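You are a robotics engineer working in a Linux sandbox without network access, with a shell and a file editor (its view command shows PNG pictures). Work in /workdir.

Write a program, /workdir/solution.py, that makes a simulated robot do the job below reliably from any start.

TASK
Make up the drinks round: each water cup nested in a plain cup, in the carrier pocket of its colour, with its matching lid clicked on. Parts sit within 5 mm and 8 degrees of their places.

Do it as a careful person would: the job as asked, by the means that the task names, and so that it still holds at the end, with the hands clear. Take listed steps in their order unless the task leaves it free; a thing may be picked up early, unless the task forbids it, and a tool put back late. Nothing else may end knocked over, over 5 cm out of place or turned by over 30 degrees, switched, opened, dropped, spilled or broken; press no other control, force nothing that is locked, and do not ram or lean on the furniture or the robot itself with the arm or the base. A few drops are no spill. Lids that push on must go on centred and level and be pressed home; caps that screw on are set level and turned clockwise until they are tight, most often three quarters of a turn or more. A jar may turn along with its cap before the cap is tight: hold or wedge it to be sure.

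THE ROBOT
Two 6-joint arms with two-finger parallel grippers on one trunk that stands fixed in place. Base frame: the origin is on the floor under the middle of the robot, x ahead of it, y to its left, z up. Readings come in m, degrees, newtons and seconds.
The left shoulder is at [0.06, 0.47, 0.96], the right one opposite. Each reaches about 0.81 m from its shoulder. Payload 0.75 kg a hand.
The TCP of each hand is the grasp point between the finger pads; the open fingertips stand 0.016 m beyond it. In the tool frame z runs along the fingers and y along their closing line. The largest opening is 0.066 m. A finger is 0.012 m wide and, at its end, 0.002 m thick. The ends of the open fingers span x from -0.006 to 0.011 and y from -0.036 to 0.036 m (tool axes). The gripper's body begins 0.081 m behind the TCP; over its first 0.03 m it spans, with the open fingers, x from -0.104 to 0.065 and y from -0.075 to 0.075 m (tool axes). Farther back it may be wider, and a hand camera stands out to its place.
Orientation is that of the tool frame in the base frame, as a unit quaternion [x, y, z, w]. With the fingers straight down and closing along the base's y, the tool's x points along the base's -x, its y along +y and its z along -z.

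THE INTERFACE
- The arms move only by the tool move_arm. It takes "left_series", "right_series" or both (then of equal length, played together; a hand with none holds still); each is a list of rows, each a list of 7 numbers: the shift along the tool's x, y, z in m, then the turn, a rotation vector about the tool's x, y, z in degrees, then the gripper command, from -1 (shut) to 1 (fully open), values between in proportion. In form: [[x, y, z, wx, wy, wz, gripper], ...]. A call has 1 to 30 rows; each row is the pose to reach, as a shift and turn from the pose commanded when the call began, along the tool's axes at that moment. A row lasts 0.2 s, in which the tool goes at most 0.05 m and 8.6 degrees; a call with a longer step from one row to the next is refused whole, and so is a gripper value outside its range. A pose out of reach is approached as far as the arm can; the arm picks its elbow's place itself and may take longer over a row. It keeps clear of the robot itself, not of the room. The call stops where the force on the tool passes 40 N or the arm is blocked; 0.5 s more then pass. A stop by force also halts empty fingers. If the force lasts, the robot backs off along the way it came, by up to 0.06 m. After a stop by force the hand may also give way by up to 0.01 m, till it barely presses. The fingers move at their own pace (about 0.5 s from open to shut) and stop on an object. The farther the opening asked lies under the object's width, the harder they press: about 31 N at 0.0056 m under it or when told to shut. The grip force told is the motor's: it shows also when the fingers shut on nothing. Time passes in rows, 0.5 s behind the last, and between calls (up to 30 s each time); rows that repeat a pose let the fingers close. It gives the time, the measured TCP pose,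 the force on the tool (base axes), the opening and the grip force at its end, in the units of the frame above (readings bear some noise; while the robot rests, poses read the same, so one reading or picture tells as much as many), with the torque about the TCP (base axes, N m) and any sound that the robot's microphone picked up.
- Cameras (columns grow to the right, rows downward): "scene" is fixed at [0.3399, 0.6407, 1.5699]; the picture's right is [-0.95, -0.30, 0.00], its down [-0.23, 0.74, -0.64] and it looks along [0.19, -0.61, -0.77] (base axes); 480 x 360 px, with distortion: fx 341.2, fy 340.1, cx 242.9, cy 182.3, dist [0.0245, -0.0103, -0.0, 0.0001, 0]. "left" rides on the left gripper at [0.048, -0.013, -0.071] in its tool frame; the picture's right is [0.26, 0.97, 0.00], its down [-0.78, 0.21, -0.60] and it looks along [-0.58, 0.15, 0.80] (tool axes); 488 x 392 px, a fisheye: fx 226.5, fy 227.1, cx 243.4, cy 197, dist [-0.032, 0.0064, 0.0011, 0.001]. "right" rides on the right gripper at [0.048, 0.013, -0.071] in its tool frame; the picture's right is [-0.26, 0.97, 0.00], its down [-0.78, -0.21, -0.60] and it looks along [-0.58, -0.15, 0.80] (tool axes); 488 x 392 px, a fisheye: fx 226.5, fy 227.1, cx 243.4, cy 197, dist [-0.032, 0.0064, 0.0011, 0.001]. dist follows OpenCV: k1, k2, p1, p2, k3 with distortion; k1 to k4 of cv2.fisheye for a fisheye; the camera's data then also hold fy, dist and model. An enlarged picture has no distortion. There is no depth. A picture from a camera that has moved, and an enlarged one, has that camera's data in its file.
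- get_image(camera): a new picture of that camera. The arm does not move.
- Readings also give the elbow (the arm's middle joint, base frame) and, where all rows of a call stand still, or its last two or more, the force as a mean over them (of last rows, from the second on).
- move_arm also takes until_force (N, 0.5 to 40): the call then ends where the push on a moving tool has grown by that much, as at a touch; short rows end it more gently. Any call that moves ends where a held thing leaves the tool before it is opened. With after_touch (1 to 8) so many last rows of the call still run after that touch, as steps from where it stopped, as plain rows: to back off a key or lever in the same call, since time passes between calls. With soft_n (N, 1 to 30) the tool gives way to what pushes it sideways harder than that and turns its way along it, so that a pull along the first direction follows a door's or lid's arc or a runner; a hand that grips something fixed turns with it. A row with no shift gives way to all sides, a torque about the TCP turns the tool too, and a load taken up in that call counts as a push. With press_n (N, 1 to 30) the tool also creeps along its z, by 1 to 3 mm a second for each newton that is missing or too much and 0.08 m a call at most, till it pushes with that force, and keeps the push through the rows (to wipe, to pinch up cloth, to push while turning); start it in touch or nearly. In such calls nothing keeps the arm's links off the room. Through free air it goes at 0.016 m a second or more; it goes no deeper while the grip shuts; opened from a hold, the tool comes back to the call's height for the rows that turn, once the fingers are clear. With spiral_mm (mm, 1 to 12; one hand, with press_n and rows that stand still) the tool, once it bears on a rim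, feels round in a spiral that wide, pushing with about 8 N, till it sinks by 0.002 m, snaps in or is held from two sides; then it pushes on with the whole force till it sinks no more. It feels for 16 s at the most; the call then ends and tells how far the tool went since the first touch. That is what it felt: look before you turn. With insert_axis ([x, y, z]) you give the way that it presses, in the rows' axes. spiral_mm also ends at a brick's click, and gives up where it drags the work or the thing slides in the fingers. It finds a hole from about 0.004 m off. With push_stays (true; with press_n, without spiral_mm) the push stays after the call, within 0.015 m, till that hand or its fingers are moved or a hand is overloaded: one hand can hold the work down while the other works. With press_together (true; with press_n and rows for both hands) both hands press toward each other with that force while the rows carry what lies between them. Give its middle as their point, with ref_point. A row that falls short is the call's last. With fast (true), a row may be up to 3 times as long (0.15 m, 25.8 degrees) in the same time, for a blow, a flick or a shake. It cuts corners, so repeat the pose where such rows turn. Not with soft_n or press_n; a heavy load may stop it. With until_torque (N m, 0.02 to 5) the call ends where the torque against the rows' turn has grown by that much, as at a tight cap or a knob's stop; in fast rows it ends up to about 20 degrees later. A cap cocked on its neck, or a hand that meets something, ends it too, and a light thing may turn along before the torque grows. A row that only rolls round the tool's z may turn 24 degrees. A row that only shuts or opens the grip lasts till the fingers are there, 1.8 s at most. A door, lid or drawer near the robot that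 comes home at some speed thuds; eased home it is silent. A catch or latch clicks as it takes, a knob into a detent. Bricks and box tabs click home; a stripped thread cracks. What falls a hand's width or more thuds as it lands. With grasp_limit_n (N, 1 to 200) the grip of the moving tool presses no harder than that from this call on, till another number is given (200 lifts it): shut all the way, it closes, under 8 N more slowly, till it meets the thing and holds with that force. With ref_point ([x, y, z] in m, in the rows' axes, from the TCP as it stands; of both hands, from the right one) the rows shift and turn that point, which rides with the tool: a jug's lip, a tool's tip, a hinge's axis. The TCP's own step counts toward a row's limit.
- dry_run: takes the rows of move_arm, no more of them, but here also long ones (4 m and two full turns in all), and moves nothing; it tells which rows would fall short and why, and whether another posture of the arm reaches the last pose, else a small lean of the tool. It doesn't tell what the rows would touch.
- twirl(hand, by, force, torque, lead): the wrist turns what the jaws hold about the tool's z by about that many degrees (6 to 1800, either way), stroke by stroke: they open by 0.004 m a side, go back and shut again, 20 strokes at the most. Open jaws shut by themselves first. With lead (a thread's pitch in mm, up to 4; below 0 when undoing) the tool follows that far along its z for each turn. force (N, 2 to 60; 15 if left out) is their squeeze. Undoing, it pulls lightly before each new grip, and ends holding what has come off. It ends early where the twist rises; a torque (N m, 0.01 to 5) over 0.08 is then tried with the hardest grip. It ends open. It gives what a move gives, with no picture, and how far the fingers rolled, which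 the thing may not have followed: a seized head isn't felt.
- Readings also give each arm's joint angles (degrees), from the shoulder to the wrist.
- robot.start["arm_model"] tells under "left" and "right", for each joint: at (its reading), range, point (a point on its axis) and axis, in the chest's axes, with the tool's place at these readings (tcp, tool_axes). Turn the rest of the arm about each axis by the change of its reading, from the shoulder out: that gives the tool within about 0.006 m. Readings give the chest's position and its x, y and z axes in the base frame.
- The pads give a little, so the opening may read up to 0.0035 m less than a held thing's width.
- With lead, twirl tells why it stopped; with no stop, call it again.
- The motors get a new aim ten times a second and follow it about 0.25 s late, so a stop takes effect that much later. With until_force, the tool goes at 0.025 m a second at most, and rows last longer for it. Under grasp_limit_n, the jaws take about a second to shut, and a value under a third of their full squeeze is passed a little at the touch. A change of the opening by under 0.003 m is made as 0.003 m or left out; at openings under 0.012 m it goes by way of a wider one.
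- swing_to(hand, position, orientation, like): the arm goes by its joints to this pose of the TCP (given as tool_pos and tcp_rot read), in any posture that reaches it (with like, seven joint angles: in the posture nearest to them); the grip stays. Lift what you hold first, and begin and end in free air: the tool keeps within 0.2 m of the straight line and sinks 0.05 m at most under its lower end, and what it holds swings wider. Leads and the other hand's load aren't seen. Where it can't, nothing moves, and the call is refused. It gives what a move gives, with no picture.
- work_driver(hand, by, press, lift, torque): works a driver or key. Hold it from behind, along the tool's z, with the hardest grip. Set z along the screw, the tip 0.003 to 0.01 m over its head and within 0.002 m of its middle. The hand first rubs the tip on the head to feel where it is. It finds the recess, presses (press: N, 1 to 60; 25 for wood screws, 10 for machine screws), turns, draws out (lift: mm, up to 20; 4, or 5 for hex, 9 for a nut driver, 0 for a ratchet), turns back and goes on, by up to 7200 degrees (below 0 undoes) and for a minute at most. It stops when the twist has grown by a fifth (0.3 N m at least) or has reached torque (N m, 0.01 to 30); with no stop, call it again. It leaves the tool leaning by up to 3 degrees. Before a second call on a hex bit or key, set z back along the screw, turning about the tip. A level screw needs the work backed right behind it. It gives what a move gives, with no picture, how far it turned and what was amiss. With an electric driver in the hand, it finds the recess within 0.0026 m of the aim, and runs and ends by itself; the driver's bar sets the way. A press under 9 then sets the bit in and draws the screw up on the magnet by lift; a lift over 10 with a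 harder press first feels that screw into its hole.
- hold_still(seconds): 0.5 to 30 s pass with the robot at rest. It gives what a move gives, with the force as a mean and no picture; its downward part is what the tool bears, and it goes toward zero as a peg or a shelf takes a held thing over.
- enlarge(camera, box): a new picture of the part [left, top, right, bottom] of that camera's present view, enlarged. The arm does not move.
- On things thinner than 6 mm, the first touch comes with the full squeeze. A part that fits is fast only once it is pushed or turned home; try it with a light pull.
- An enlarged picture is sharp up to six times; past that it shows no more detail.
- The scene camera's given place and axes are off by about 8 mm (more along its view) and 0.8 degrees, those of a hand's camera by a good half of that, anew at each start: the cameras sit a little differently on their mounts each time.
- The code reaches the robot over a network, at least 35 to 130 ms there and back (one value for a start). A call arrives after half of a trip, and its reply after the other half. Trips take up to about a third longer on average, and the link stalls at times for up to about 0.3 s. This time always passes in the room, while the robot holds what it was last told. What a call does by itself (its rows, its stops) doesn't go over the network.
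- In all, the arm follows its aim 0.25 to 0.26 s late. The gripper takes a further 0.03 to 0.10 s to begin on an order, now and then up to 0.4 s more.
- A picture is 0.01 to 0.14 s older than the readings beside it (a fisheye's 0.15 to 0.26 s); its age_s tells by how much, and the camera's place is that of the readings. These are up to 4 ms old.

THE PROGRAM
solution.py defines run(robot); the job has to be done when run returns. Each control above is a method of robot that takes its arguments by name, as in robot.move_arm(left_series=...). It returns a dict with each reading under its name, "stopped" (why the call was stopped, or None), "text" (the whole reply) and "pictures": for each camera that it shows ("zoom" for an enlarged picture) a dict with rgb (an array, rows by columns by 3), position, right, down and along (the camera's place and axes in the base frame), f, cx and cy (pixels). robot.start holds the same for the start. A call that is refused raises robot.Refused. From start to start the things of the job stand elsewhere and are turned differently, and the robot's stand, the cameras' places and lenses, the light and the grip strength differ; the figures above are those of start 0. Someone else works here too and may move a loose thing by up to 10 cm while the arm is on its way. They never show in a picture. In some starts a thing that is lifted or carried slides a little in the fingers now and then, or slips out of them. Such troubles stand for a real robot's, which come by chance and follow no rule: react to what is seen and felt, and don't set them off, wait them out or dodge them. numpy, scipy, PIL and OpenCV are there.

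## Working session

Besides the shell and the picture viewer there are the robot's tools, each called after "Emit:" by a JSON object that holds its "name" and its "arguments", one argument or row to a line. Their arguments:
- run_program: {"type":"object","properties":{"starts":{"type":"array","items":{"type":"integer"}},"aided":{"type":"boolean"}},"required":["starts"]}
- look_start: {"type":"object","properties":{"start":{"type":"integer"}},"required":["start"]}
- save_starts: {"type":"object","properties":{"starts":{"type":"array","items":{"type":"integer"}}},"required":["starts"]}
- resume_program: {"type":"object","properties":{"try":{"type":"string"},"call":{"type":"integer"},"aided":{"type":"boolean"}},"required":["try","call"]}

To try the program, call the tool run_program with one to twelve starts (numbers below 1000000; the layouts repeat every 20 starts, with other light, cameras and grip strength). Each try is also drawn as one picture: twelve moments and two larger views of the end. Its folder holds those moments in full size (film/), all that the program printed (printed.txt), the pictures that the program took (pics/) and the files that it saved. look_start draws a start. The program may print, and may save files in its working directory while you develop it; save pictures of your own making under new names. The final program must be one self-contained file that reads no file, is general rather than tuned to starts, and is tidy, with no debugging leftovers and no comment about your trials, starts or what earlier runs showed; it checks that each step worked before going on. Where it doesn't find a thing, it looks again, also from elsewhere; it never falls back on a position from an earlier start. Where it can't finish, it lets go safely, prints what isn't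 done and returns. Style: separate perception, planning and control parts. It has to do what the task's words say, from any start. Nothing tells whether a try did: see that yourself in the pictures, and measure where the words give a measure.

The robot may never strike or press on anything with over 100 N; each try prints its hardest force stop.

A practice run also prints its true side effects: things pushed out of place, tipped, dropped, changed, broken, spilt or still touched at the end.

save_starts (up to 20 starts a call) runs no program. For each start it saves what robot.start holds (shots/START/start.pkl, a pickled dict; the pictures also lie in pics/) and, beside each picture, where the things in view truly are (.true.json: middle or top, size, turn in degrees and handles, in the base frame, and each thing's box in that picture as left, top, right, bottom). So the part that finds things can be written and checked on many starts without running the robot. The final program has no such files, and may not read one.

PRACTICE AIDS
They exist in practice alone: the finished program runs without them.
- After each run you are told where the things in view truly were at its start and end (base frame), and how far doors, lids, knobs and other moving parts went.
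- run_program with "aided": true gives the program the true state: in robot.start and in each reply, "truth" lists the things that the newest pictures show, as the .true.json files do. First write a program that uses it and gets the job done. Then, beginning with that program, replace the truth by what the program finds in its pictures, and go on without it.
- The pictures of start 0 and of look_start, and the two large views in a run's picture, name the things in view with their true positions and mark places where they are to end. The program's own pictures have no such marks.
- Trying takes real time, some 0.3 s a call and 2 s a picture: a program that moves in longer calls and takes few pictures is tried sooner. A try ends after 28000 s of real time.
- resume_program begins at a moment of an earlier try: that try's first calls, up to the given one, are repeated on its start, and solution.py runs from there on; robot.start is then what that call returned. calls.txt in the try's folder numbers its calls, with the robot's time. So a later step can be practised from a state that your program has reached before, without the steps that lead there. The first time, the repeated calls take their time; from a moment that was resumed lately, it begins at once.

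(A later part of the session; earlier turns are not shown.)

```bash
cd /workdir && cat src/40_control.py
```

```text
# ======================================================================================
# Control: moving a soft arm to true poses, and working its fingers and camera
# ======================================================================================

ROW_TIME, ROW_SHIFT, ROW_TURN = 0.2, 0.048, 8.3 * DEG
MOST_ROWS, MOST_TURN = 30, 150 * DEG  # of one call
FREE_SPEED, LOADED_SPEED, FINE_SPEED = 0.2, 0.13, 0.04
STIFFNESS = np.array([0.75, 4.0, 3.5, 0.6, 1.5, 0.4]) / DEG  # of the joints, in N m per radian
FINGER_ROWS = (8, 4, 4)  # for the fingers to come to rest: at first, and again if that is cut short


class Setback(Exception):
    """A step did not work out, and the job has to go on from a fresh look."""


def tool_reading(reply, hand):
    return Pose(reply[f"{hand}_tool_pos"], Rotation.from_quat(reply[f"{hand}_tcp_rot"]).as_matrix())


class Arm:
    """One arm.  It steers the frame of the part that it holds, or is about to take."""

    def __init__(self, robot, hand, body):
        self.robot, self.hand, self.body, self.chain = robot, hand, body, body.chain
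        self.grip = Pose([0, 0, 0])  # the tool in the steered frame
        self.held = None
        self.clicks = 0  # how many it has heard
        self.fingers = OPENING  # the opening asked for
        self.command = tool_reading(robot.start, hand)  # the pose last asked for
        self.in_step = False  # whether that pose is known exactly
        self.lag_errors = np.zeros((2, 6))
        self.read(robot.start)

    def read(self, reply):
        self.reply, self.opening = reply, reply[f"{self.hand}_opening"]
        angles = np.radians(reply[f"{self.hand}_joint angles"])[self.chain.used]
        self.q = self.chain.joints_at(tool_reading(reply, self.hand), angles)
        self.listen(reply)

    def listen(self, reply):
        self.clicks += any(sound in str(reply.get("heard")) for sound in ("snap", "click"))

    @property
    def gripping(self):
        return self.opening > self.fingers + 0.002 or self.reply[f"{self.hand}_finger_force"] > 0.45

    # ---- where the arm is, and where its joints have to go

    def frame_at(self, q):
        return self.body.tool(q)[0] @ self.grip.inverse()

    @property
    def frame(self):
        return self.frame_at(self.q)

    def posture(self, goal, near, yaw_slack=2 * DEG, roll_slack=8 * DEG):
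        """Joint angles near `near` that put the frame at `goal`.  The slacks tell how freely the
        frame's yaw may differ, and how freely the forearm may roll."""
        weight = 1 / np.r_[[0.0001] * 3, 0.05 * DEG, 0.05 * DEG, yaw_slack]
        q, pull = near.copy(), np.diag(1 / np.r_[[30 * DEG] * 3, roll_slack, [30 * DEG] * 2])
        for _ in range(12):
            tool, by_errors = self.body.tool(q)
            frame, jacobian = tool @ self.grip.inverse(), by_errors[:, :6]
            jacobian[:3] += np.cross(jacobian[3:].T, frame.p - tool.p).T
            wanted = np.r_[frame.twist_to(goal) * weight, pull @ (near - q)]
            rows = np.vstack([jacobian * weight[:, None], pull])
            step = np.linalg.lstsq(rows, wanted, rcond=None)[0]
            largest = np.abs(step).max()
            q += step * min(1, 8 * DEG / max(largest, 1e-9))
            q[2] = max(q[2], self.chain.zeros[2] + 8 * DEG)
            if largest < 0.02 * DEG:
                break
        return q

    def usual_posture(self, goal):
        """The posture for `goal` that has the elbow on top and the wrist not flipped over."""
        tool = goal @ self.grip
        near = self.chain.joints_for(self.chain.bends(tool.p, tool.R))
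        if np.isnan(near).any():
            raise Setback(f"the {self.hand} arm cannot reach that far")
        return self.posture(goal, near)

    def path_to(self, end, speed):
        """One posture a row, easing the frame round the shoulder to the posture `end`."""
        first, last = self.frame, self.frame_at(end)
        offsets = np.array([first.p, last.p]) - self.chain.shoulder
        polar = np.array([[math.hypot(x, y), math.atan2(y, x), z] for x, y, z in offsets])
        count = math.ceil(max(np.linalg.norm(last.p - first.p) / (speed * ROW_TIME),
                              np.abs(end - self.q).max() / (6 * DEG), 1e-3))
        ramp = min(count, 3)
        shares = np.convolve(np.ones(count), np.ones(ramp)).cumsum() / (count * ramp)
        path = []
        for share in shares[:-1]:
            radius, angle, height = polar[0] + share * (polar[1] - polar[0])
            guess = self.q + share * (end - self.q)
            axes = self.frame_at(guess).R
            if self.held:
                upright = first.R[:, 2] + share * (last.R[:, 2] - first.R[:, 2])
                axes = turn(np.cross(axes[:, 2], upright)) @ axes
            place = self.chain.shoulder + [*turned(radius, 0, angle), height]
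            path.append(self.posture(Pose(place, axes), guess, 90 * DEG))
        return path + [end]

    def lag(self, q, senses):
        """How far from its command friction and weight leave each joint, after it has turned
        forward (1) or back (-1).  A command half way between the two (0) holds it still."""
        tool, _, joints = self.chain.forward(q)
        masses = np.array([joints[2], joints[4], tool.p]) - self.chain.shoulder
        load = np.linalg.norm(masses[:, :2], axis=1) @ [0.4, 0.4, 0.2]
        forward, back = self.lag_errors + DEG * np.array([
            [-0.2, 1.37 * load - 0.24, 0.03, -0.25, -0.3, -0.25],
            [0.2, 4.8 * load + 0.59, 0.93, 0.25, 0.25, 0.25]])
        return (forward + back + senses * (forward - back)) / 2

    @property
    def still(self):
        """The command that holds the arm where it is, and about the one that a stop leaves."""
        return self.chain.forward(self.q - self.lag(self.q, 0))[0]

    # ---- moving

    def resync(self):
        """Make the robot's command known, by asking for the pose at which the tool is."""
        tool = self.chain.forward(self.q)[0]
        self.read(self.robot.swing_to(
            hand=self.hand, position=tool.p.tolist(),
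            orientation=Rotation.from_matrix(tool.R).as_quat().tolist(),
            like=list(self.reply[f"{self.hand}_joint angles"])))
        self.command, self.in_step = tool, True

    def send(self, poses, **options):
        """Command these poses in turn, with rows put in where a step would be too long."""
        steps = [self.command]
        for pose in poses:
            before, twist = steps[-1], steps[-1].twist_to(pose)
            shift, angle = np.linalg.norm(twist.reshape(2, 3), axis=1)
            count = 1 + int(max(shift / ROW_SHIFT, angle / ROW_TURN))
            steps += [before.moved(twist * (k + 1) / count) for k in range(count)]
        steps.pop(0)
        while steps:
            rows, origin, twist = [], self.command, np.zeros(6)
            while steps and len(rows) < MOST_ROWS and np.linalg.norm(twist[3:]) < MOST_TURN:
                self.command = steps.pop(0)
                twist = origin.twist_to(self.command)
                rows.append(np.r_[twist[:3] @ origin.R, twist[3:] @ origin.R / DEG,
                                  2 * self.fingers / OPENING - 1].tolist())
            self.read(self.robot.move_arm(**{f"{self.hand}_series": rows}, **options))
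            fell_short = next((key for key in self.reply if "out of reach" in key), None)
            trouble = self.reply["stopped"] or fell_short
            if trouble:
                self.command, self.in_step = self.still, False
                if fell_short:
                    self.resync()
                raise Setback(f"the {self.hand} arm was stopped: {trouble}")

    def follow(self, path):
        """Take the joints through the postures of `path`, leading each by its lag."""
        track = np.array([self.q, *path])
        senses, mark, turning = np.zeros((len(path), 6)), self.q.copy(), np.zeros(6)
        for k, q in enumerate(path):
            moved = np.abs(q - mark) > 0.06 * DEG
            turning[moved], mark[moved] = np.sign(q - mark)[moved], q[moved]
            senses[k] = turning
        # The first row only takes up the slack, and the last two let the arm come to rest.
        senses = [senses[min(1, len(path) - 1)], *senses]
        commands = [q - self.lag(q, sense) for q, sense in zip(track, senses)]
        self.send([self.chain.forward(q)[0] for q in commands + commands[-1:] * 2])
        miss = np.clip(self.q - path[-1], -0.5 * DEG, 0.5 * DEG) * self.in_step
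        rolls = math.sin(self.q[4]) ** 2  # with a straight wrist, one roll stands in for the other
        self.lag_errors += 0.35 * miss * [1, 1, 1, rolls, 1, rolls] * [turning > 0, turning < 0]

    def travel(self, goal):
        """Go a long way, through free air."""
        if not self.in_step:
            self.resync()
        speed = LOADED_SPEED if self.held else FREE_SPEED
        self.follow(self.path_to(self.usual_posture(goal), speed))

    def reach(self, goal, speed=FINE_SPEED):
        """Go a short way, in a straight line.  The forearm follows small turns poorly while the
        wrist is straight, so a correction is left to the other joints."""
        correcting = np.linalg.norm(goal.p - self.frame.p) < 0.006
        end = self.posture(goal, self.q, roll_slack=(0.25 if correcting else 8) * DEG)
        flipped = abs(end[3]) > 90 * DEG
        self.follow(self.path_to(self.usual_posture(goal) if flipped else end, speed))

    def miss(self, goal):
        """How far the frame is from `goal`: across, in height, and in lean."""
        twist = self.frame.twist_to(goal)
        return np.array([np.linalg.norm(twist[:2]), abs(twist[2]), np.linalg.norm(twist[3:5])])

    def settle(self, goal, tolerance):
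        """Go to `goal`, and correct by the joints' readings till the frame is that near it."""
        if self.posture(goal, self.q)[2] < self.chain.zeros[2] + 14 * DEG:
            raise Setback(f"the {self.hand} arm would be stretched too far")
        learnt = self.lag_errors.copy()
        for attempt in range(5):
            before = self.frame.p
            self.reach(goal)
            if (self.miss(goal) < tolerance).all():
                return
            place = self.frame.p
            if attempt and place[2] > goal.p[2] + 0.005 and np.linalg.norm(place - before) < 0.001:
                self.lag_errors = learnt
                raise Setback(f"something is in the way of the {self.hand} hand")

    def lower(self, goal):
        """Go the last few millimetres down to `goal`, or till the held part rests on something."""
        learnt = self.lag_errors.copy()
        for _ in range(3):
            self.reach(goal, FINE_SPEED / 3)
            if self.frame.p[2] < goal.p[2] + 0.0015:
                break
        self.lag_errors = learnt

    def rise(self, height):
        frame = self.frame
        if frame.p[2] < height - 0.005:
            self.reach(Pose([*frame.p[:2], height], frame.R), LOADED_SPEED / 2)

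    def push(self, q, force):
        """Press straight down at the frame, by commanding the soft joints past the posture `q`."""
        lever = self.frame_at(q).p - self.body.tool(q)[0].p
        torques = -force * np.r_[UP, np.cross(lever, UP)] @ self.chain.forward(q)[1]
        command = q - self.lag(q, np.array([0, 1, 0, 0, 0, 0])) + torques / STIFFNESS
        pose = self.chain.forward(command)[0]
        self.send([self.command.moved(self.command.twist_to(pose) / 2)] + [pose] * 3)

    def set_fingers(self, opening, force=10.0):
        """Open or shut the fingers, with the joints held still."""
        self.fingers = opening
        for rows in FINGER_ROWS:
            try:
                self.send([self.still] * rows, grasp_limit_n=force)
                return
            except Setback:
                # A soft cup that flexes under the fingers can pass for one that has left them.
                if "left the tool" not in str(self.reply["stopped"]):
                    raise

    def release(self, opening):
        """Open the fingers.  A tip that is caught inside a rim keeps them shut or pushes the hand
        aside; then they grip again, and are lifted out a little before the next try."""
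        shut = self.fingers
        for _ in range(3):
            before = self.frame
            self.set_fingers(opening)
            aside = (self.frame.p - before.p) @ (before @ self.grip).R[:, 1]
            if self.opening > opening - 0.003 and abs(aside) < 0.002:
                return
            self.set_fingers(shut)
            self.reach(before.shifted(0.003 * UP))
        raise Setback(f"the fingers do not come free of the {self.held}")

    # ---- seeing

    def view(self):
        """A new picture, with the camera and the held part placed as they are believed to be."""
        reply = self.robot.get_image(camera=self.hand)
        self.listen(reply)
        picture = Picture(reply["pictures"][self.hand])
        if self.body.mount is None:
            nominal = tool_reading(self.reply, self.hand).inverse() @ picture.pose
            mount, match = fit_mount(picture, nominal, self.opening)
            if match < CERTAIN:
                raise Setback(f"the {self.hand} fingers do not show clearly")
            self.body.mount = mount
        view = View(picture, self.body, self.q, [])
        view.aim()
        picture.mask_fingers(view.tool, self.opening)
        if self.held:
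            self.held.pose = self.frame
            view.held.append(self.held)
        return view
```

```bash
cd /workdir && cat src/30_planning.py
```

```text
# ======================================================================================
# Planning: which hand takes which part, by which grip, and where it sets it down
# ======================================================================================

TILTS, TURNS = np.arange(0, 57, 4) * DEG, np.arange(0, 360, 6) * DEG
VIEWING_HEIGHT = 1.0
RELAY_COST, SKEW_COST = 8.0, 60.0  # of setting a part down on the way, and of a lid left askew
# Points of the left hand that could meet a neighbour: its camera's underside and its body.
HAND_POINTS = np.array(
    [[x, y, z] for x, z in ((0.058, -0.063), (0.066, -0.08)) for y in np.linspace(-0.031, 0.002, 4)]
    + [[x, y, z] for x, z in ((0.037, -0.081), (0.045, -0.11)) for y in np.arange(-3, 4) * 0.025])
FINGER_POINTS = np.vstack([np.linspace(TIP_FRONT, FINGER_KNEE, 4, endpoint=False),
                           TIP_BACK, FINGER_HEEL, FINGER_ROOT[:3]])


def open_width(thing):
    """How far the fingers stand open on their way to and from a part."""
    return 0.059 if thing.kind == "lid" else OPENING


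def closing(thing):
    """The opening asked for, and the force allowed, to hold a part.  A plain cup is so soft that
    it is held by the opening alone: a set force would dent it."""
    if thing.kind == "lid":
        return 0.04, 10.0
    return (0.055, 10.0) if thing.colour == "white" else (0.047, 9.0)


def grip_on(thing, tilt):
    """The tool's pose in the part's frame, for a grip across a cup's rim or a lid's boss."""
    if thing.kind == "lid":
        pad, height = np.array([0.0055, 0, 0.0105]) + tilt * np.array([0.0025, 0, 0.002]), 0.0125
    else:
        pad, height = np.array([0.0045, 0, 0.001 if thing.colour == "white" else 0.0065]), 0.061
    axes = tool_axes(0, tilt)
    return Pose(height * UP - axes @ pad, axes)


def release_height(cup, grip):
    """The height over its seat to which a cup is lowered.  A full cup jumps if it drops into the
    plain one, so it is set down firmly, as far as the fingertips stay off the rim below."""
    if cup.colour == "white":
        return 0.0
    tips = min((grip @ on_finger(TIP_FRONT, side, cup.width))[2] for side in (-1, 1))
    return max(CUP_HEIGHT - SEAT_HEIGHTS[1] + 0.001 - tips, -0.0015)


def distance_to(thing, points):
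    """How far the points are from a thing, taken as a column that stands on the tray."""
    local = thing.pose.inverse() @ points
    if thing.kind == "carrier":
        beside = np.abs(local[..., :2]).max(-1) - CARRIER_HALF
    else:
        beside = np.hypot(local[..., 0], local[..., 1]) - LID_RADIUS
    return np.maximum(beside, local[..., 2] - thing.height)


@dataclass
class Pick:
    hand: str
    thing: Thing
    grip: Pose  # the tool in the part's frame
    pocket: int
    cost: float
    origin: Pose | None = None  # where the part stood when the fingers shut on it


@dataclass
class Placing:
    spot: Pose | None  # where on the tray the part is set down; None for its seat in the carrier
    spin: float  # by how much the part is turned there


class Planner:
    """Rates a part's grips, laid out by tilt and by turn about the part, at places of the map."""

    def __init__(self, scene, thing, pocket):
        self.scene, self.thing = scene, thing
        self.seat = scene.seat(pocket, len(scene.stacks[pocket]))
        self.pocket, self.grips = pocket, [grip_on(thing, tilt) for tilt in TILTS]
        self.skew_costs = np.where((TURNS > 0) & (thing.kind == "lid"), SKEW_COST, 0.0)
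        self.arrivals = {hand: self.onward(self.rate(hand, self.seat), self.skew_costs)
                         for hand in HANDS}

    def rate(self, hand, pose, grips=None):
        """The cost of each grip with the part at `pose`.  Measured `grips` get more leeway."""
        chain, leeway, grips = self.scene.bodies[hand].chain, grips is not None, grips or self.grips
        spins = np.array([pose.spun(angle).R for angle in TURNS])
        axes = np.array([spins @ grip.R for grip in grips])
        places = np.array([spins @ grip.p for grip in grips]) + pose.p
        tilt = np.arccos(np.clip(-axes[..., 2, 2], -1, 1))
        cost = ((tilt - 16 * DEG) / (22 * DEG)) ** 2
        lifts = (0, carrying_height(self.scene) - pose.p[2])
        bends = np.array([chain.bends(places + lift * UP, axes) for lift in lifts])
        _, _, elbow, roll, bend, spin = np.moveaxis(bends, -1, 0) / DEG
        joints = chain.joints_for(bends)
        room = np.minimum(joints - chain.limits[:, 0], chain.limits[:, 1] - joints).min(-1)
        # A wrist that straightens on the way up must not be bent sideways, or it flips over.
        flips = (bend[0] * bend[1] < 0) & (np.abs(bend * np.sin(roll * DEG)) > 3 + leeway)
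        fits = ((elbow > 19 - 5 * leeway) & (room > (2.5 - 1.5 * leeway) * DEG) & ~flips
                & (np.abs(roll) < np.where(bend > 10, 70, 35) + 10 * leeway) & (np.abs(spin) < 150))
        strain = ((np.maximum(55 - elbow, 0) / 20) ** 3 + (roll / 45) ** 2 + (spin / 130) ** 2
                  + np.exp(-(bend / 12) ** 2) + 10 * np.exp(-np.abs(room) / (3 * DEG)))
        cost = cost + np.where(fits, strain, np.inf).mean(0)
        gap = self.clearance(hand, places, axes, pose)
        crowding = (np.maximum(0.016 - gap, 0) / 0.006) ** 2
        return np.where(gap > 0.005 - 0.003 * leeway, cost + crowding, np.inf)

    def clearance(self, hand, places, axes, pose):
        fingers = [on_finger(FINGER_POINTS, side, open_width(self.thing)) for side in (-1, 1)]
        points = np.vstack([HAND_POINTS * [1, 1 if hand == "left" else -1, 1], *fingers])
        points = places[..., None, :] + points @ axes.swapaxes(-1, -2)
        gap = points[..., :len(HAND_POINTS), 2].min(-1) - TRAY_Z - 0.003
        for other in self.scene.things:
            apart = np.linalg.norm((other.pose.p - pose.p)[:2])
            if other is self.scene.carrier or (other is not self.thing and 0.04 < apart < 0.19):
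                gap = np.minimum(gap, distance_to(other, points).min(-1))
        return gap

    @staticmethod
    def onward(costs, spin_costs):
        """For each grip, the least cost of setting the part down, over all spins of the part."""
        spun = [np.roll(costs, -k, axis=1) + extra for k, extra in enumerate(spin_costs)]
        return np.min(spun, axis=0)

    def spots(self):
        """Free places on the tray, each with the cost of finishing from there for each spin."""
        scene = self.scene
        known = np.vstack([scene.footing, (scene.carrier.pose @ (0.06 * CORNERS))[:, :2]])
        sides = ConvexHull(known).equations
        others = [other for other in scene.things if other is not self.thing]
        for x in np.arange(known[:, 0].min(), known[:, 0].max(), 0.025):
            for y in np.arange(known[:, 1].min(), known[:, 1].max(), 0.025):
                spot = standing((x, y))
                if (sides @ [x, y, 1]).max() > 0.005 or np.linalg.norm(spot.p - self.seat.p) > 0.33:
                    continue
                gap = min(distance_to(other, spot.p) for other in others) - LID_RADIUS
                if gap > 0.012:
                    rates = {hand: self.rate(hand, spot) for hand in HANDS}
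                    finish = [min((np.roll(rates[hand], -k, axis=1) + self.arrivals[hand]).min()
                                  for hand in HANDS) for k in range(len(TURNS))]
                    yield spot, rates, np.array(finish) + RELAY_COST + 0.02 / gap

    def allows(self, hand, grip):
        """Whether the hand can take the part by this grip where the part now stands."""
        return np.isfinite(self.rate(hand, self.thing.pose, [grip])[0, 0])

    def pick(self, relay):
        """The best way to take the part, straight to its seat or else by way of a free spot."""
        after = dict(self.arrivals)
        for _, rates, finish in self.spots() if relay else []:
            for hand in HANDS:
                after[hand] = np.minimum(after[hand], self.onward(rates[hand], finish))
        totals = np.array([self.rate(hand, self.thing.pose) + after[hand] for hand in HANDS])
        hand, tilt, spin = np.unravel_index(totals.argmin(), totals.shape)
        grip = Pose([0, 0, 0]).spun(TURNS[spin]) @ self.grips[tilt]
        return Pick(HANDS[hand], self.thing, grip, self.pocket, totals.min())

    def placing(self, hand, grip):
        """The best place for the part as it is now held; None if the hand can reach none."""
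        costs = self.rate(hand, self.seat, [grip])[0] + self.skew_costs
        options = [(costs.min(), Placing(None, TURNS[costs.argmin()]))]
        for spot, _, finish in self.spots() if costs.min() > 2 * RELAY_COST else []:
            costs = self.rate(hand, spot, [grip])[0] + np.minimum(finish, 2 * SKEW_COST)
            options.append((costs.min(), Placing(spot, TURNS[costs.argmin()])))
        cost, placing = min(options, key=lambda option: option[0])
        return placing if np.isfinite(cost) else None


def carrying_height(scene):
    """The height at which the foot of a carried part clears everything else."""
    return max([TRAY_Z + CUP_HEIGHT] + [thing.top[2] for thing in scene.things]) + 0.024


def next_pick(scene, pockets):
    """The next transfer.  Far pockets come first, since the hand reaches over the near ones."""
    def remoteness(pocket):
        return min(np.linalg.norm(scene.seat(pocket, 0).p - body.chain.shoulder)
                   for body in scene.bodies.values())

    picks, best = [], None
    for pocket in sorted(pockets, key=remoteness, reverse=True):
        planners = [Planner(scene, thing, pocket) for thing in scene.parts_for(pocket)]
        for relay in (False, True):
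            picks += [planner.pick(relay) for planner in planners]
            best = min(picks, key=lambda pick: pick.cost, default=None)
            if best and best.cost < (4 if relay else 1.6) * RELAY_COST:
                return best
    return best if best and np.isfinite(best.cost) else None


def viewpoint(chain, place):
    """A tool pose, high over the tray, whose camera has `place` in the clear part of its view."""
    offset = np.asarray(place)[:2] - chain.shoulder[:2]
    reach = np.clip(np.linalg.norm(offset) - 0.09, 0.25, 0.56)
    tilt = np.interp(reach, (0.44, 0.56), (8 * DEG, 24 * DEG))
    x, y = chain.shoulder[:2] + reach * unit(offset)
    return Pose([x, y, VIEWING_HEIGHT], tool_axes(bearing(offset), tilt))


def parking(chain, tilt):
    """A tool pose that is out of the other arm's way."""
    azimuth = -math.copysign(15 * DEG, chain.shoulder[1])
    place = chain.shoulder + turn(UP * azimuth) @ [0.23 + 0.2 * math.sin(tilt), 0, 0.08]
    return Pose(place, tool_axes(azimuth, tilt))
```

```bash
cd /workdir && cat src/20_scene.py
```

```text
# ======================================================================================
# Perception, second part: the map of the scene, and where the hands truly are in it
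# ======================================================================================

class Sighting(Edges):
    """The pixels at which some points of a thing were found, as a measurement."""

    def __init__(self, picture, points, pixels):
        self.points = np.repeat(points, 2, axis=0)
        self.offsets = (pixels - picture.pixels(points)).ravel()
        self.weights = np.full(len(self.points), 30.0)
        self.slopes = picture.slopes(self.points, np.tile(np.eye(2), (len(points), 1)))


class Body:
    """Where one hand and its camera truly are, given the joint readings and their learnt errors."""

    # Standard deviations: joint offsets, shoulder place, tool offset, and play that comes and goes.
    PLAY = np.r_[[0.001] * 3, [0.2 * DEG] * 3]
    SPREAD = np.r_[np.array([0.7, 0.7, 0.7, 2.0, 1.5, 3.0]) * DEG, [0.002] * 3,
                   [0.0015] * 3, [0.3 * DEG] * 3, PLAY]

    def __init__(self, chain, slot):
        self.chain, self.slot = chain, slot
        self.errors = np.zeros(len(self.SPREAD))
        self.mount = None  # the camera in the tool frame
        self.aligned = False  # whether its camera has been lined up with the carrier
        self.last_view = None

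    def tool(self, q):
        """The true pose of the tool, and how it depends on the errors."""
        pose, jacobian, _ = self.chain.forward(q + self.errors[:6])
        by_errors = np.hstack([jacobian, np.eye(6)[:, :3], np.kron(np.eye(2), pose.R), np.eye(6)])
        return pose.moved(by_errors[:, 6:] @ self.errors[6:]), by_errors


@dataclass
class View:
    """A picture with the state of the hand that took it."""

    picture: Picture
    body: Body
    q: np.ndarray
    held: list

    @property
    def tool(self):
        return self.body.tool(self.q)[0]

    def aim(self):
        """Put the camera, and what the hand holds, where the hand is now believed to be."""
        camera = self.tool @ self.body.mount
        for thing in self.held:
            thing.pose = camera @ self.picture.pose.inverse() @ thing.pose
        self.picture.pose = camera

    def sees_well(self, thing):
        """Whether the thing is near enough, and seen steeply enough, to be judged."""
        sight = self.picture.pose.p - thing.top
        distance = np.linalg.norm(sight)
        return distance < 0.41 and sight[2] > (0.25 if distance < 0.15 else 0.5) * distance


class Scene:
    """The map: the things' poses and both arms' errors, kept by one Kalman filter."""

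    RANGE = 0.42  # farther things are too small in a picture to be trusted
    ON_TRAY = np.r_[0.01, 0.01, 0.0002, 0.1 * DEG, 0.1 * DEG, 4 * DEG]
    SOUGHT = ON_TRAY * [1, 1, 5, 5, 5, 1]
    IN_CARRIER = np.r_[0.002, 0.002, 0.003, 2 * DEG, 2 * DEG, 2 * DEG]
    WANDER = np.r_[0.0002, 0.0002, 0.00005, 0.03 * DEG, 0.03 * DEG, 0.1 * DEG]

    def __init__(self, chains):
        size = len(Body.SPREAD)
        self.bodies = {hand: Body(chains[hand], slice(i * size, (i + 1) * size))
                       for i, hand in enumerate(HANDS)}
        self.covariance = np.diag(np.tile(Body.SPREAD, 2) ** 2)
        self.things = []
        self.carrier = None
        self.carrier_lost = False
        self.stacks = [[] for _ in CORNERS]  # what sits in each pocket, from the bottom up
        self.footing = []  # places where things have stood, which are therefore on the tray
        self.vacated = []  # places from which things have gone unexpectedly

    # ---- book-keeping

    @property
    def stacked(self):
        return [thing for stack in self.stacks for thing in stack]

    @property
    def loose(self):
        return [t for t in self.things if t is not self.carrier and t not in self.stacked]

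    @property
    def located(self):
        return self.loose if self.carrier_lost else self.things

    def missing(self, held=()):
        """The names of the parts whose place is not known."""
        wanted = [str(part_of_stack(colour, layer)) for colour in COLOURS for layer in LAYERS]
        for name in map(str, [*self.things, *held]):
            if name in wanted:
                wanted.remove(name)
        if not self.carrier or self.carrier_lost or set(self.carrier.colour) != set(COLOURS):
            wanted.append("carrier")
        return wanted

    def add(self, thing, spread):
        size = len(self.covariance)
        self.covariance = np.pad(self.covariance, (0, 6))
        thing.slot = slice(size, size + 6)
        self.things.append(thing)
        self.loosen(thing, spread)

    def remove(self, thing):
        keep = np.delete(np.arange(len(self.covariance)), thing.slot)
        self.covariance = self.covariance[np.ix_(keep, keep)]
        for later in self.things[self.things.index(thing) + 1:]:
            later.slot = slice(later.slot.start - 6, later.slot.stop - 6)
        self.things.remove(thing)
        for stack in self.stacks:
            if thing in stack:
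                stack.remove(thing)

    def loosen(self, thing, spread):
        self.covariance[thing.slot, thing.slot] += np.diag(np.asarray(spread) ** 2)

    def group(self, thing):
        """The thing, and all that slides along with it."""
        return [thing] if thing in self.loose else [self.carrier] + self.stacked

    def allow_slide(self, thing, shift):
        """Allow for the thing having slid over the tray by about `shift`."""
        motions, group = np.zeros((len(self.covariance), 3)), self.group(thing)
        for member in group:
            motions[member.slot, :2] = np.eye(6)[:, :2] * shift
            swing = np.r_[np.cross(UP, member.pose.p - group[0].pose.p), UP]
            motions[member.slot, 2] = swing * shift / 0.1
        self.covariance += motions @ motions.T

    def slide(self, thing, pose):
        """Carry the thing's group over to where the thing has been seen."""
        change = standing(pose.p, pose.yaw) @ standing(thing.pose.p, thing.pose.yaw).inverse()
        for member in self.group(thing):
            member.pose = change @ member.pose
        self.allow_slide(thing, 0.005)

    def seat(self, pocket, layer):
        """The pose in which that layer of a pocket's stack belongs."""
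        if layer == 0:
            return self.carrier.pose @ Pose(POCKET_OFFSET * CORNERS[pocket] + SEAT_HEIGHTS[0] * UP)
        # The leaflet shows the sip holes toward the green and yellow side.
        front = sum(CORNERS[self.carrier.colour.index(colour)] for colour in ("green", "yellow"))
        seat = self.stacks[pocket][layer - 1].pose @ Pose(SEAT_HEIGHTS[layer] * UP)
        return seat.spun(bearing(self.carrier.pose.R @ front @ seat.R))

    def next_part(self, pocket):
        """The part that a pocket needs next, as it would sit there."""
        layer = len(self.stacks[pocket])
        return part_of_stack(self.carrier.colour[pocket], layer, self.seat(pocket, layer))

    def is_covered(self, thing):
        """Whether another part sits in or on the part."""
        offsets = np.array([other.pose.p - thing.pose.p for other in self.things])
        above = (np.linalg.norm(offsets[:, :2], axis=1) < 0.02) & (offsets[:, 2] > 0.004)
        return thing is not self.carrier and above.any()

    def parts_for(self, pocket):
        """The loose parts that would do for the pocket's next layer."""
        name = str(self.next_part(pocket))
        return [thing for thing in self.loose if str(thing) == name and not self.is_covered(thing)]

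    def sits_in(self, thing, pocket, layer):
        """Whether the thing is down in that layer of the pocket, upright and rightly turned."""
        x, y, z = self.seat(pocket, 0).inverse() @ thing.pose.p
        skew = wrap(thing.pose.yaw - self.seat(pocket, layer).yaw) if thing.kind == "lid" else 0
        return (math.hypot(x, y) < 0.007 and abs(z - sum(SEAT_HEIGHTS[1:layer + 1])) < 0.005
                and max(thing.pose.lean, abs(skew)) < 8 * DEG)

    # ---- the filter

    def begin(self, view):
        """Let the map and the hand's play loosen for what has passed since the last picture."""
        body, place = view.body, view.tool.p
        kept = 0.0
        if body.last_view is not None:
            kept = 0.9 * math.exp(-np.linalg.norm(place - body.last_view) / 0.15)
        play, body.last_view = slice(body.slot.stop - 6, body.slot.stop), place
        body.errors[-6:] *= kept
        self.covariance[play] *= kept
        self.covariance[:, play] *= kept
        self.covariance[play, play] += np.diag((1 - kept ** 2) * Body.PLAY ** 2)
        for thing in self.things:
            self.loosen(thing, self.WANDER)

    def _apply(self, view, step):
        for body in self.bodies.values():
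            body.errors = body.errors + step[body.slot]
        for thing in self.things:
            thing.pose = thing.pose.moved(step[thing.slot])
        view.aim()

    def _update(self, view, measure, reaches):
        """Fit everything at once to what `measure(reach)` finds for each thing in the picture."""
        prior, so_far = np.linalg.inv(self.covariance), np.zeros(len(self.covariance))
        for reach in reaches:
            tool, by_errors = view.body.tool(view.q)
            blocks, offsets, weights = [np.zeros((0, len(prior)))], [[]], [[]]
            for thing, edges in measure(reach):
                block = np.zeros((len(edges.points), len(prior)))
                block[:, thing.slot] = edges.jacobian(thing.pose.p)
                block[:, view.body.slot] = -edges.jacobian(tool.p) @ by_errors
                blocks.append(block)
                offsets.append(edges.offsets)
                weights.append(edges.weights)
            step, information = robust_step(np.vstack(blocks), np.concatenate(offsets),
                                            np.concatenate(weights), prior, so_far, reach)
            self._apply(view, step)
            so_far += step
        return so_far, information

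    def align(self, view):
        """Line a hand's camera up for the first time, by the carrier."""
        seen = find_carrier(view.picture, [])
        if seen is None:
            return
        if self.carrier is None:
            self.carrier = Thing("carrier", seen.colour, standing(seen.pose.p, seen.pose.yaw))
            self.add(self.carrier, self.ON_TRAY * [3, 3, 1, 1, 1, 2])
        corners = CARRIER_HALF * CORNERS + CARRIER_HEIGHT * UP
        pixels = view.picture.pixels(self._carrier_pose(seen) @ corners)

        def measure(_):
            yield self.carrier, Sighting(view.picture, self.carrier.pose @ corners, pixels)

        self._update(view, measure, (60, 20, 4))
        view.body.aligned = True

    def _carrier_pose(self, seen):
        """The pose of a sighting of the carrier, turned so that its colours agree with the map."""
        def agreement(quarters):
            colours = seen.colour[quarters:] + seen.colour[:quarters]
            same = sum(1 if a == b else -1 for a, b in zip(colours, self.carrier.colour) if a and b)
            turned_by = seen.pose.yaw + quarters * math.pi / 2 - self.carrier.pose.yaw
            return same + math.cos(turned_by) / 4

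        return seen.pose.spun(max(range(4), key=agreement) * math.pi / 2)

    def track(self, view):
        """Refine the map by the picture.  Returns the things that it does not bear out."""
        picture, doubted = view.picture, []
        near = [t for t in self.located if np.linalg.norm(t.top - picture.pose.p) < self.RANGE]

        def measure(reach):
            for thing in near:
                outline = visible_outline(picture, thing, self.located + view.held)
                if thing not in doubted and len(outline.rows):
                    yield thing, Edges(picture, outline, reach)

        for thing in self.things:
            thing.match = None
        while True:
            so_far, information = self._update(view, measure, (9, 7, 5, 4, 3, 3))
            failed = []
            for thing, edges in list(measure(3)):
                thing.match = edges.match(20)
                if edges.match(5) is not None and edges.match(5) < DOUBTFUL:
                    failed.append(thing)
            if not failed:
                self.covariance = np.linalg.inv(information)
                return doubted
            self._apply(view, -so_far)
            doubted += failed

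    def follow_up(self, view, doubted):
        """Look near its old place for each thing in doubt, and give up those that have gone."""
        shifted, covered = False, list(filter(self.is_covered, doubted))
        for thing in sorted(doubted, key=lambda thing: thing is not self.carrier):
            raised = thing in self.stacked or thing.pose.p[2] > TRAY_Z + 0.003
            if (thing in covered or thing.match is None or not view.sees_well(thing)
                    or (raised and self.carrier in doubted)):
                continue
            before, gone = thing.pose, thing.match < REFUTED
            others = [t for t in self.located if raised or t not in self.group(thing)] + view.held
            found = seek_thing(view.picture, thing, 2 * self.IN_CARRIER if raised else self.SOUGHT,
                               others)
            shifted |= found
            if found and raised:
                self.loosen(thing, self.IN_CARRIER)
            elif found:
                seen, thing.pose = thing.pose, before
                self.slide(thing, seen)
            elif gone and not thing.clicked:
                self.forget(thing)
        return shifted

    def forget(self, thing):
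        """Note that the thing is no longer where the map has it."""
        self.vacated.append(thing.pose.p)
        if thing is self.carrier:
            self.carrier_lost = True
        elif thing in self.things:
            self.remove(thing)

    def discover(self, view):
        """Search the picture for parts that the map lacks.  Returns whether it found any."""
        picture, missing, count = view.picture, self.missing(view.held), len(self.located)
        if self.carrier_lost:
            seen = find_carrier(picture, self.located + view.held)
            if seen is None:
                return False
            self.slide(self.carrier, self._carrier_pose(seen))
            self.carrier_lost = False
        candidates = []
        if any(name.endswith("cup") for name in missing):
            candidates += cup_candidates(picture, self.things + view.held)
        if any(name.endswith("lid") for name in missing):
            colours = [colour for colour in COLOURS if f"{colour} lid" in missing]
            candidates += lid_candidates(picture, self.things + view.held, colours)
        for thing in candidates:
            if (view.sees_well(thing) and self._is_free(thing)
                    and fit_thing(picture, thing, self.SOUGHT, self.things + view.held) > CERTAIN):
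                thing.pose = standing(thing.pose.p)
                self.add(thing, self.ON_TRAY)
                self.footing.append(thing.pose.p[:2])
        return len(self.located) > count

    def search_pockets(self, view):
        """A missing part may have come to rest in or on its own pocket.  Returns whether so."""
        count = len(self.things)
        for pocket, stack in enumerate(self.stacks):
            missing = self.missing(view.held)
            if len(stack) == len(LAYERS) or "carrier" in missing:
                continue
            thing = self.next_part(pocket)
            seat, others = thing.pose.p, self.things + view.held
            if (str(thing) in missing and view.sees_well(thing)
                    and seek_thing(view.picture, thing, 2 * self.IN_CARRIER, others)
                    and thing.match > CERTAIN and thing.pose.p[2] > seat[2] - 0.004):
                self.add(thing, self.IN_CARRIER)
        return len(self.things) > count

    def _is_free(self, thing):
        """Whether the map has room for a new thing of this kind at this place."""
        if np.abs(self.carrier.pose.inverse() @ thing.pose.p)[:2].max() < CARRIER_HALF + 0.015:
            return False
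        return not any(np.linalg.norm((thing.pose.p - other.pose.p)[:2]) < 0.05
                       or (thing.kind == "lid" and str(other) == str(thing))
                       for other in self.loose)

    def observe(self, view):
        """Bring the map up to date with one picture."""
        if not view.body.aligned:
            self.align(view)
        if not view.body.aligned:
            return
        doubted = self.track(view)
        if self.search_pockets(view):
            doubted = self.track(view)
        shifted = self.follow_up(view, doubted)
        if (self.missing(view.held) and self.discover(view)) or shifted:
            self.track(view)
        for thing in self.located:
            if thing.match is not None and thing.match > CONFIRMED:
                read = read_sip_hole if thing.kind == "lid" else read_colour
                read(view.picture, thing, self.located + view.held)
        self.review_stacks()

    def review_stacks(self):
        """Count a cup to a stack exactly while it is seen to sit there."""
        for pocket, stack in enumerate(self.stacks):
            layer = len(stack)
            if stack and not (stack[-1].clicked or self.sits_in(stack[-1], pocket, layer - 1)):
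                stack.pop()
            elif layer < LAYERS[-1] and self.carrier in self.located:
                name = str(self.next_part(pocket))
                stack += [thing for thing in self.loose
                          if str(thing) == name and self.sits_in(thing, pocket, layer)][:1]
```

```bash
cd /workdir && ls runs/047_start115; cat runs/047_start115/printed.txt | tail -30; grep -n "left the tool" runs/047_start115/log.txt runs/047_start115/calls.txt | head; cat dev/wrap.py
```

```text
calls.txt
dev.pkl
film
film.png
log.txt
pics
printed.txt
solution.py
Setback: the right arm was stopped: stopped in row 23 (right hand): the held thing left the tool; the commanded pose is now the measured one
Not done: the red lid of the red pocket.
calls 438 looks 143 robot time 808.8 wall 1072
runs/047_start115/log.txt:37:   #39 ODD {'stopped': 'stopped in row 7 (left hand): the held thing left the tool; the commanded pose is now the measured one'}
runs/047_start115/log.txt:277:   #215 ODD {'stopped': 'stopped in row 23 (right hand): the held thing left the tool; the commanded pose is now the measured one'}
runs/047_start115/log.txt:279:PRINT Setback: the right arm was stopped: stopped in row 23 (right hand): the held thing left the tool; the commanded pose is now the measured one


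# ---------------- development wrapper (not part of the final program) ----------------
import io, pickle, time, traceback, os
np.set_printoptions(precision=1, suppress=True, linewidth=220)
class _P(pickle.Pickler):
    def persistent_id(s, o):
        if isinstance(o, _Robot): return ('robot', '')
        if isinstance(o, type) and o.__name__ == 'Refused': return ('refused', '')
        if isinstance(o, type) and globals().get(o.__name__) is o and o.__module__ == Pose.__module__: return ('class', o.__name__)
class _U(pickle.Unpickler):
    robot = None
    def persistent_load(s, k): return s.robot if k[0] == 'robot' else getattr(s.robot, 'Refused', KeyError) if k[0] == 'refused' else globals()[k[1]]
    def find_class(s, m, n): return getattr(s.robot, 'Refused', KeyError) if n == 'Refused' else super().find_class(m, n)
def _dumps(o):
    f = io.BytesIO(); _P(f).dump(o); return f.getvalue()
def _loads(b, robot=None):
    u = _U(io.BytesIO(b)); u.robot = robot; o = u.load(); job = o[0] if isinstance(o, tuple) else o
    for t in job.scene.things + [a.held for a in job.arms.values() if a.held]:
        if not hasattr(t, 'clicked'): t.clicked = False
        if not hasattr(t, 'shades'): t.shades = np.zeros((0, 3), np.float32)
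    return o
_LOG, _LOOKS, _CALLS, _CHECK = [], [], [], {}
def _say(*a): _LOG.append(' '.join(str(x) for x in a))
_print = print
def print(*a): _say('PRINT', *a); _print(*a)
class _Robot:
    def __init__(s, r):
        s.r, s.start, s.Refused, s.n, s.truth, s.t = r, r.start, r.Refused, 0, None, 0
    def __getattr__(s, name):
        if name.startswith('__'): raise AttributeError(name)
        def call(**kw):
            s.n += 1; r = getattr(s.r, name)(**kw); s.t = r.get('time_s', s.t)
            if name == 'get_image': s.pic = r['pictures'][kw['camera']]; s.truth = r.get('truth')
            _CALLS.append((s.n, name, kw, {k: v for k, v in r.items() if k not in ('pictures', 'text')}))
            odd = {k: v for k, v in r.items() if not k.startswith(('left_', 'right_', 'chest', 'left joints allow', 'right joints allow')) and k not in ('text', 'pictures', 'truth', 'time_s', 'taken') and v is not None}
            if odd: _say('   #%d ODD' % s.n, {k: v for k, v in odd.items() if not k.startswith('stopped in')})
            return r
        return call
def _short(t): return ''.join(w[0] for w in str(t).split()) if t.kind != 'carrier' else 'C'
def _radial(arm, v):
    a = bearing(arm.frame.p - arm.chain.shoulder); return turn(UP * -a) @ v
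def _wrap(cls, name):
    def deco(f):
        g = getattr(cls, name); setattr(cls, name, lambda s, *a, **k: f(g, s, *a, **k))
    return deco
@_wrap(Arm, 'follow')
def _(g, s, path):
    q0 = s.q.copy()
    try: g(s, path)
    finally:
        d = s.frame_at(path[-1]).twist_to(s.frame)
        _say('   #%d %s move n%d err' % (s.robot.n, s.hand[0], len(path)), _radial(s, d[:3]) * 1000, _radial(s, d[3:]) / DEG, 'want', np.round((path[-1] - q0) / DEG, 2).tolist(), 'miss', np.round((s.q - path[-1]) / DEG, 2).tolist(), 'F', s.reply[s.hand + '_ft_force'])
@_wrap(Arm, 'set_fingers')
def _(g, s, o, *a):
    f = s.frame; g(s, o, *a)
    _say('   #%d fingers %.3f -> %.4f force %s drift' % (s.robot.n, o, s.opening, s.reply[s.hand + '_finger_force']), _radial(s, s.frame.p - f.p) * 1000)
@_wrap(Arm, 'push')
def _(g, s, q, f):
    g(s, q, f); d = s.frame_at(q).twist_to(s.frame)
    _say('   #%d push %d' % (s.robot.n, f), _radial(s, d[:3]) * 1000, _radial(s, d[3:]) / DEG, 'F', _radial(s, np.array(s.reply[s.hand + '_ft_force'])), 'op', s.opening)
@_wrap(Job, 'look')
def _(g, s, arm):
    state, t0, f0, g0 = _dumps(s), time.time(), arm.body.tool(arm.q)[0], arm.grip
    try: return g(s, arm)
    finally:
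        R = arm.robot; pic = dict(R.pic); pic['rgb'] = cv2.imencode('.png', np.asarray(pic['rgb']))[1]
        _LOOKS.append(dict(n=R.n, hand=arm.hand, state=state, pic=pic, truth=R.truth))
        d = f0.twist_to(arm.body.tool(arm.q)[0]); held = ''
        if arm.held:
            e = (f0 @ g0.inverse()).twist_to(f0 @ arm.grip.inverse())
            held = 'HELD %.2f sq%.3f %s %s' % (arm.held.match or 0, arm.held.squeeze, _radial(arm, e[:3]) * 1000, _radial(arm, e[3:]) / DEG)
        _say('  #%d LOOK%d %s t%.0f' % (R.n, len(_LOOKS) - 1, arm.hand[0], R.t), _radial(arm, d[:3]) * 1000, _radial(arm, d[3:]) / DEG, held,
             ' '.join('%s:%.0f' % (_short(t), 100 * t.match) for t in s.scene.things if t.match is not None),
             'MISSING %d' % len(s.scene.missing([a.held for a in s.arms.values() if a.held])) if s.scene.missing([a.held for a in s.arms.values() if a.held]) else '')
@_wrap(Job, 'steer')
def _(g, s, arm, mark, goal, h, tol):
    g(s, arm, mark, goal, h, tol); d = goal().shifted(h * UP).twist_to(arm.frame)
    _say('  steered z%.3f' % (goal().p[2] + h), _radial(arm, d[:3]) * 1000, _radial(arm, d[3:]) / DEG, 'q', arm.q / DEG)
@_wrap(Job, 'take')
def _(g, s, p):
    _say('TAKE', p.hand, p.thing, p.thing.pose.p * 1000, 'pocket', p.pocket, 'tilt %.0f cost %.1f' % (np.degrees(np.arccos(-p.grip.R[2, 2])), p.cost)); g(s, p)
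@_wrap(Job, 'deliver')
def _(g, s, p):
    t, pocket = p.thing, p.pocket; _say(' DELIVER', t); g(s, p)
    st = s.scene.stacks[pocket]
    if t in st:
        d = s.scene.seat(pocket, st.index(t)).twist_to(t.pose); _say(' SEATED', t, d[:3] * 1000, d[3:] / DEG, t.match, t.pose.p * 1000)
@_wrap(Job, 'step')
def _(g, s):
    R = s.arms['left'].robot; _CHECK[R.n] = _dumps((s, None, None)); _say('STEP at call', R.n); return g(s)
@_wrap(Job, 'recover')
def _(g, s, *a):
    s._n = getattr(s, '_n', 0) + 1
    if s._n > MAX_SETBACKS: raise RuntimeError('too many setbacks')
    return g(s, *a)
MAX_SETBACKS = 8
_run = run
def run(robot):
    R = _Robot(robot); t0 = time.time()
    try:
        if RESUME:
            R.n = RESUME[1]
            D = pickle.load(open('/workdir/runs/%s/dev.pkl' % RESUME[0], 'rb'))
            if R.n in D['check']: job, hand, pocket = _loads(D['check'][R.n], R)
            else:
                L = [L for L in D['looks'] if L['n'] == R.n + 1][0]; job, hand, pocket = _loads(L['state'], R), L['hand'], None
            experiment(job, hand, pocket, R)
        elif 'fresh' in globals(): fresh(Job(R), R)
        else: _run(R)
    except BaseException as e:
        if type(e).__name__ in ('KeyboardInterrupt', 'SystemExit'): raise
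        _say(traceback.format_exc()); _print(traceback.format_exc()[-500:])
    finally:
        _print('calls', R.n, 'looks', len(_LOOKS), 'robot time', R.t, 'wall %.0f' % (time.time() - t0))
        open('log.txt', 'w').write('\n'.join(_LOG) + '\n')
        pickle.dump(dict(looks=_LOOKS, calls=_CALLS, check=_CHECK, truth=robot.start.get('truth')), open('dev.pkl', 'wb'))
def experiment(job, hand, pocket, R):
    job.carry_out()
RESUME = None
```

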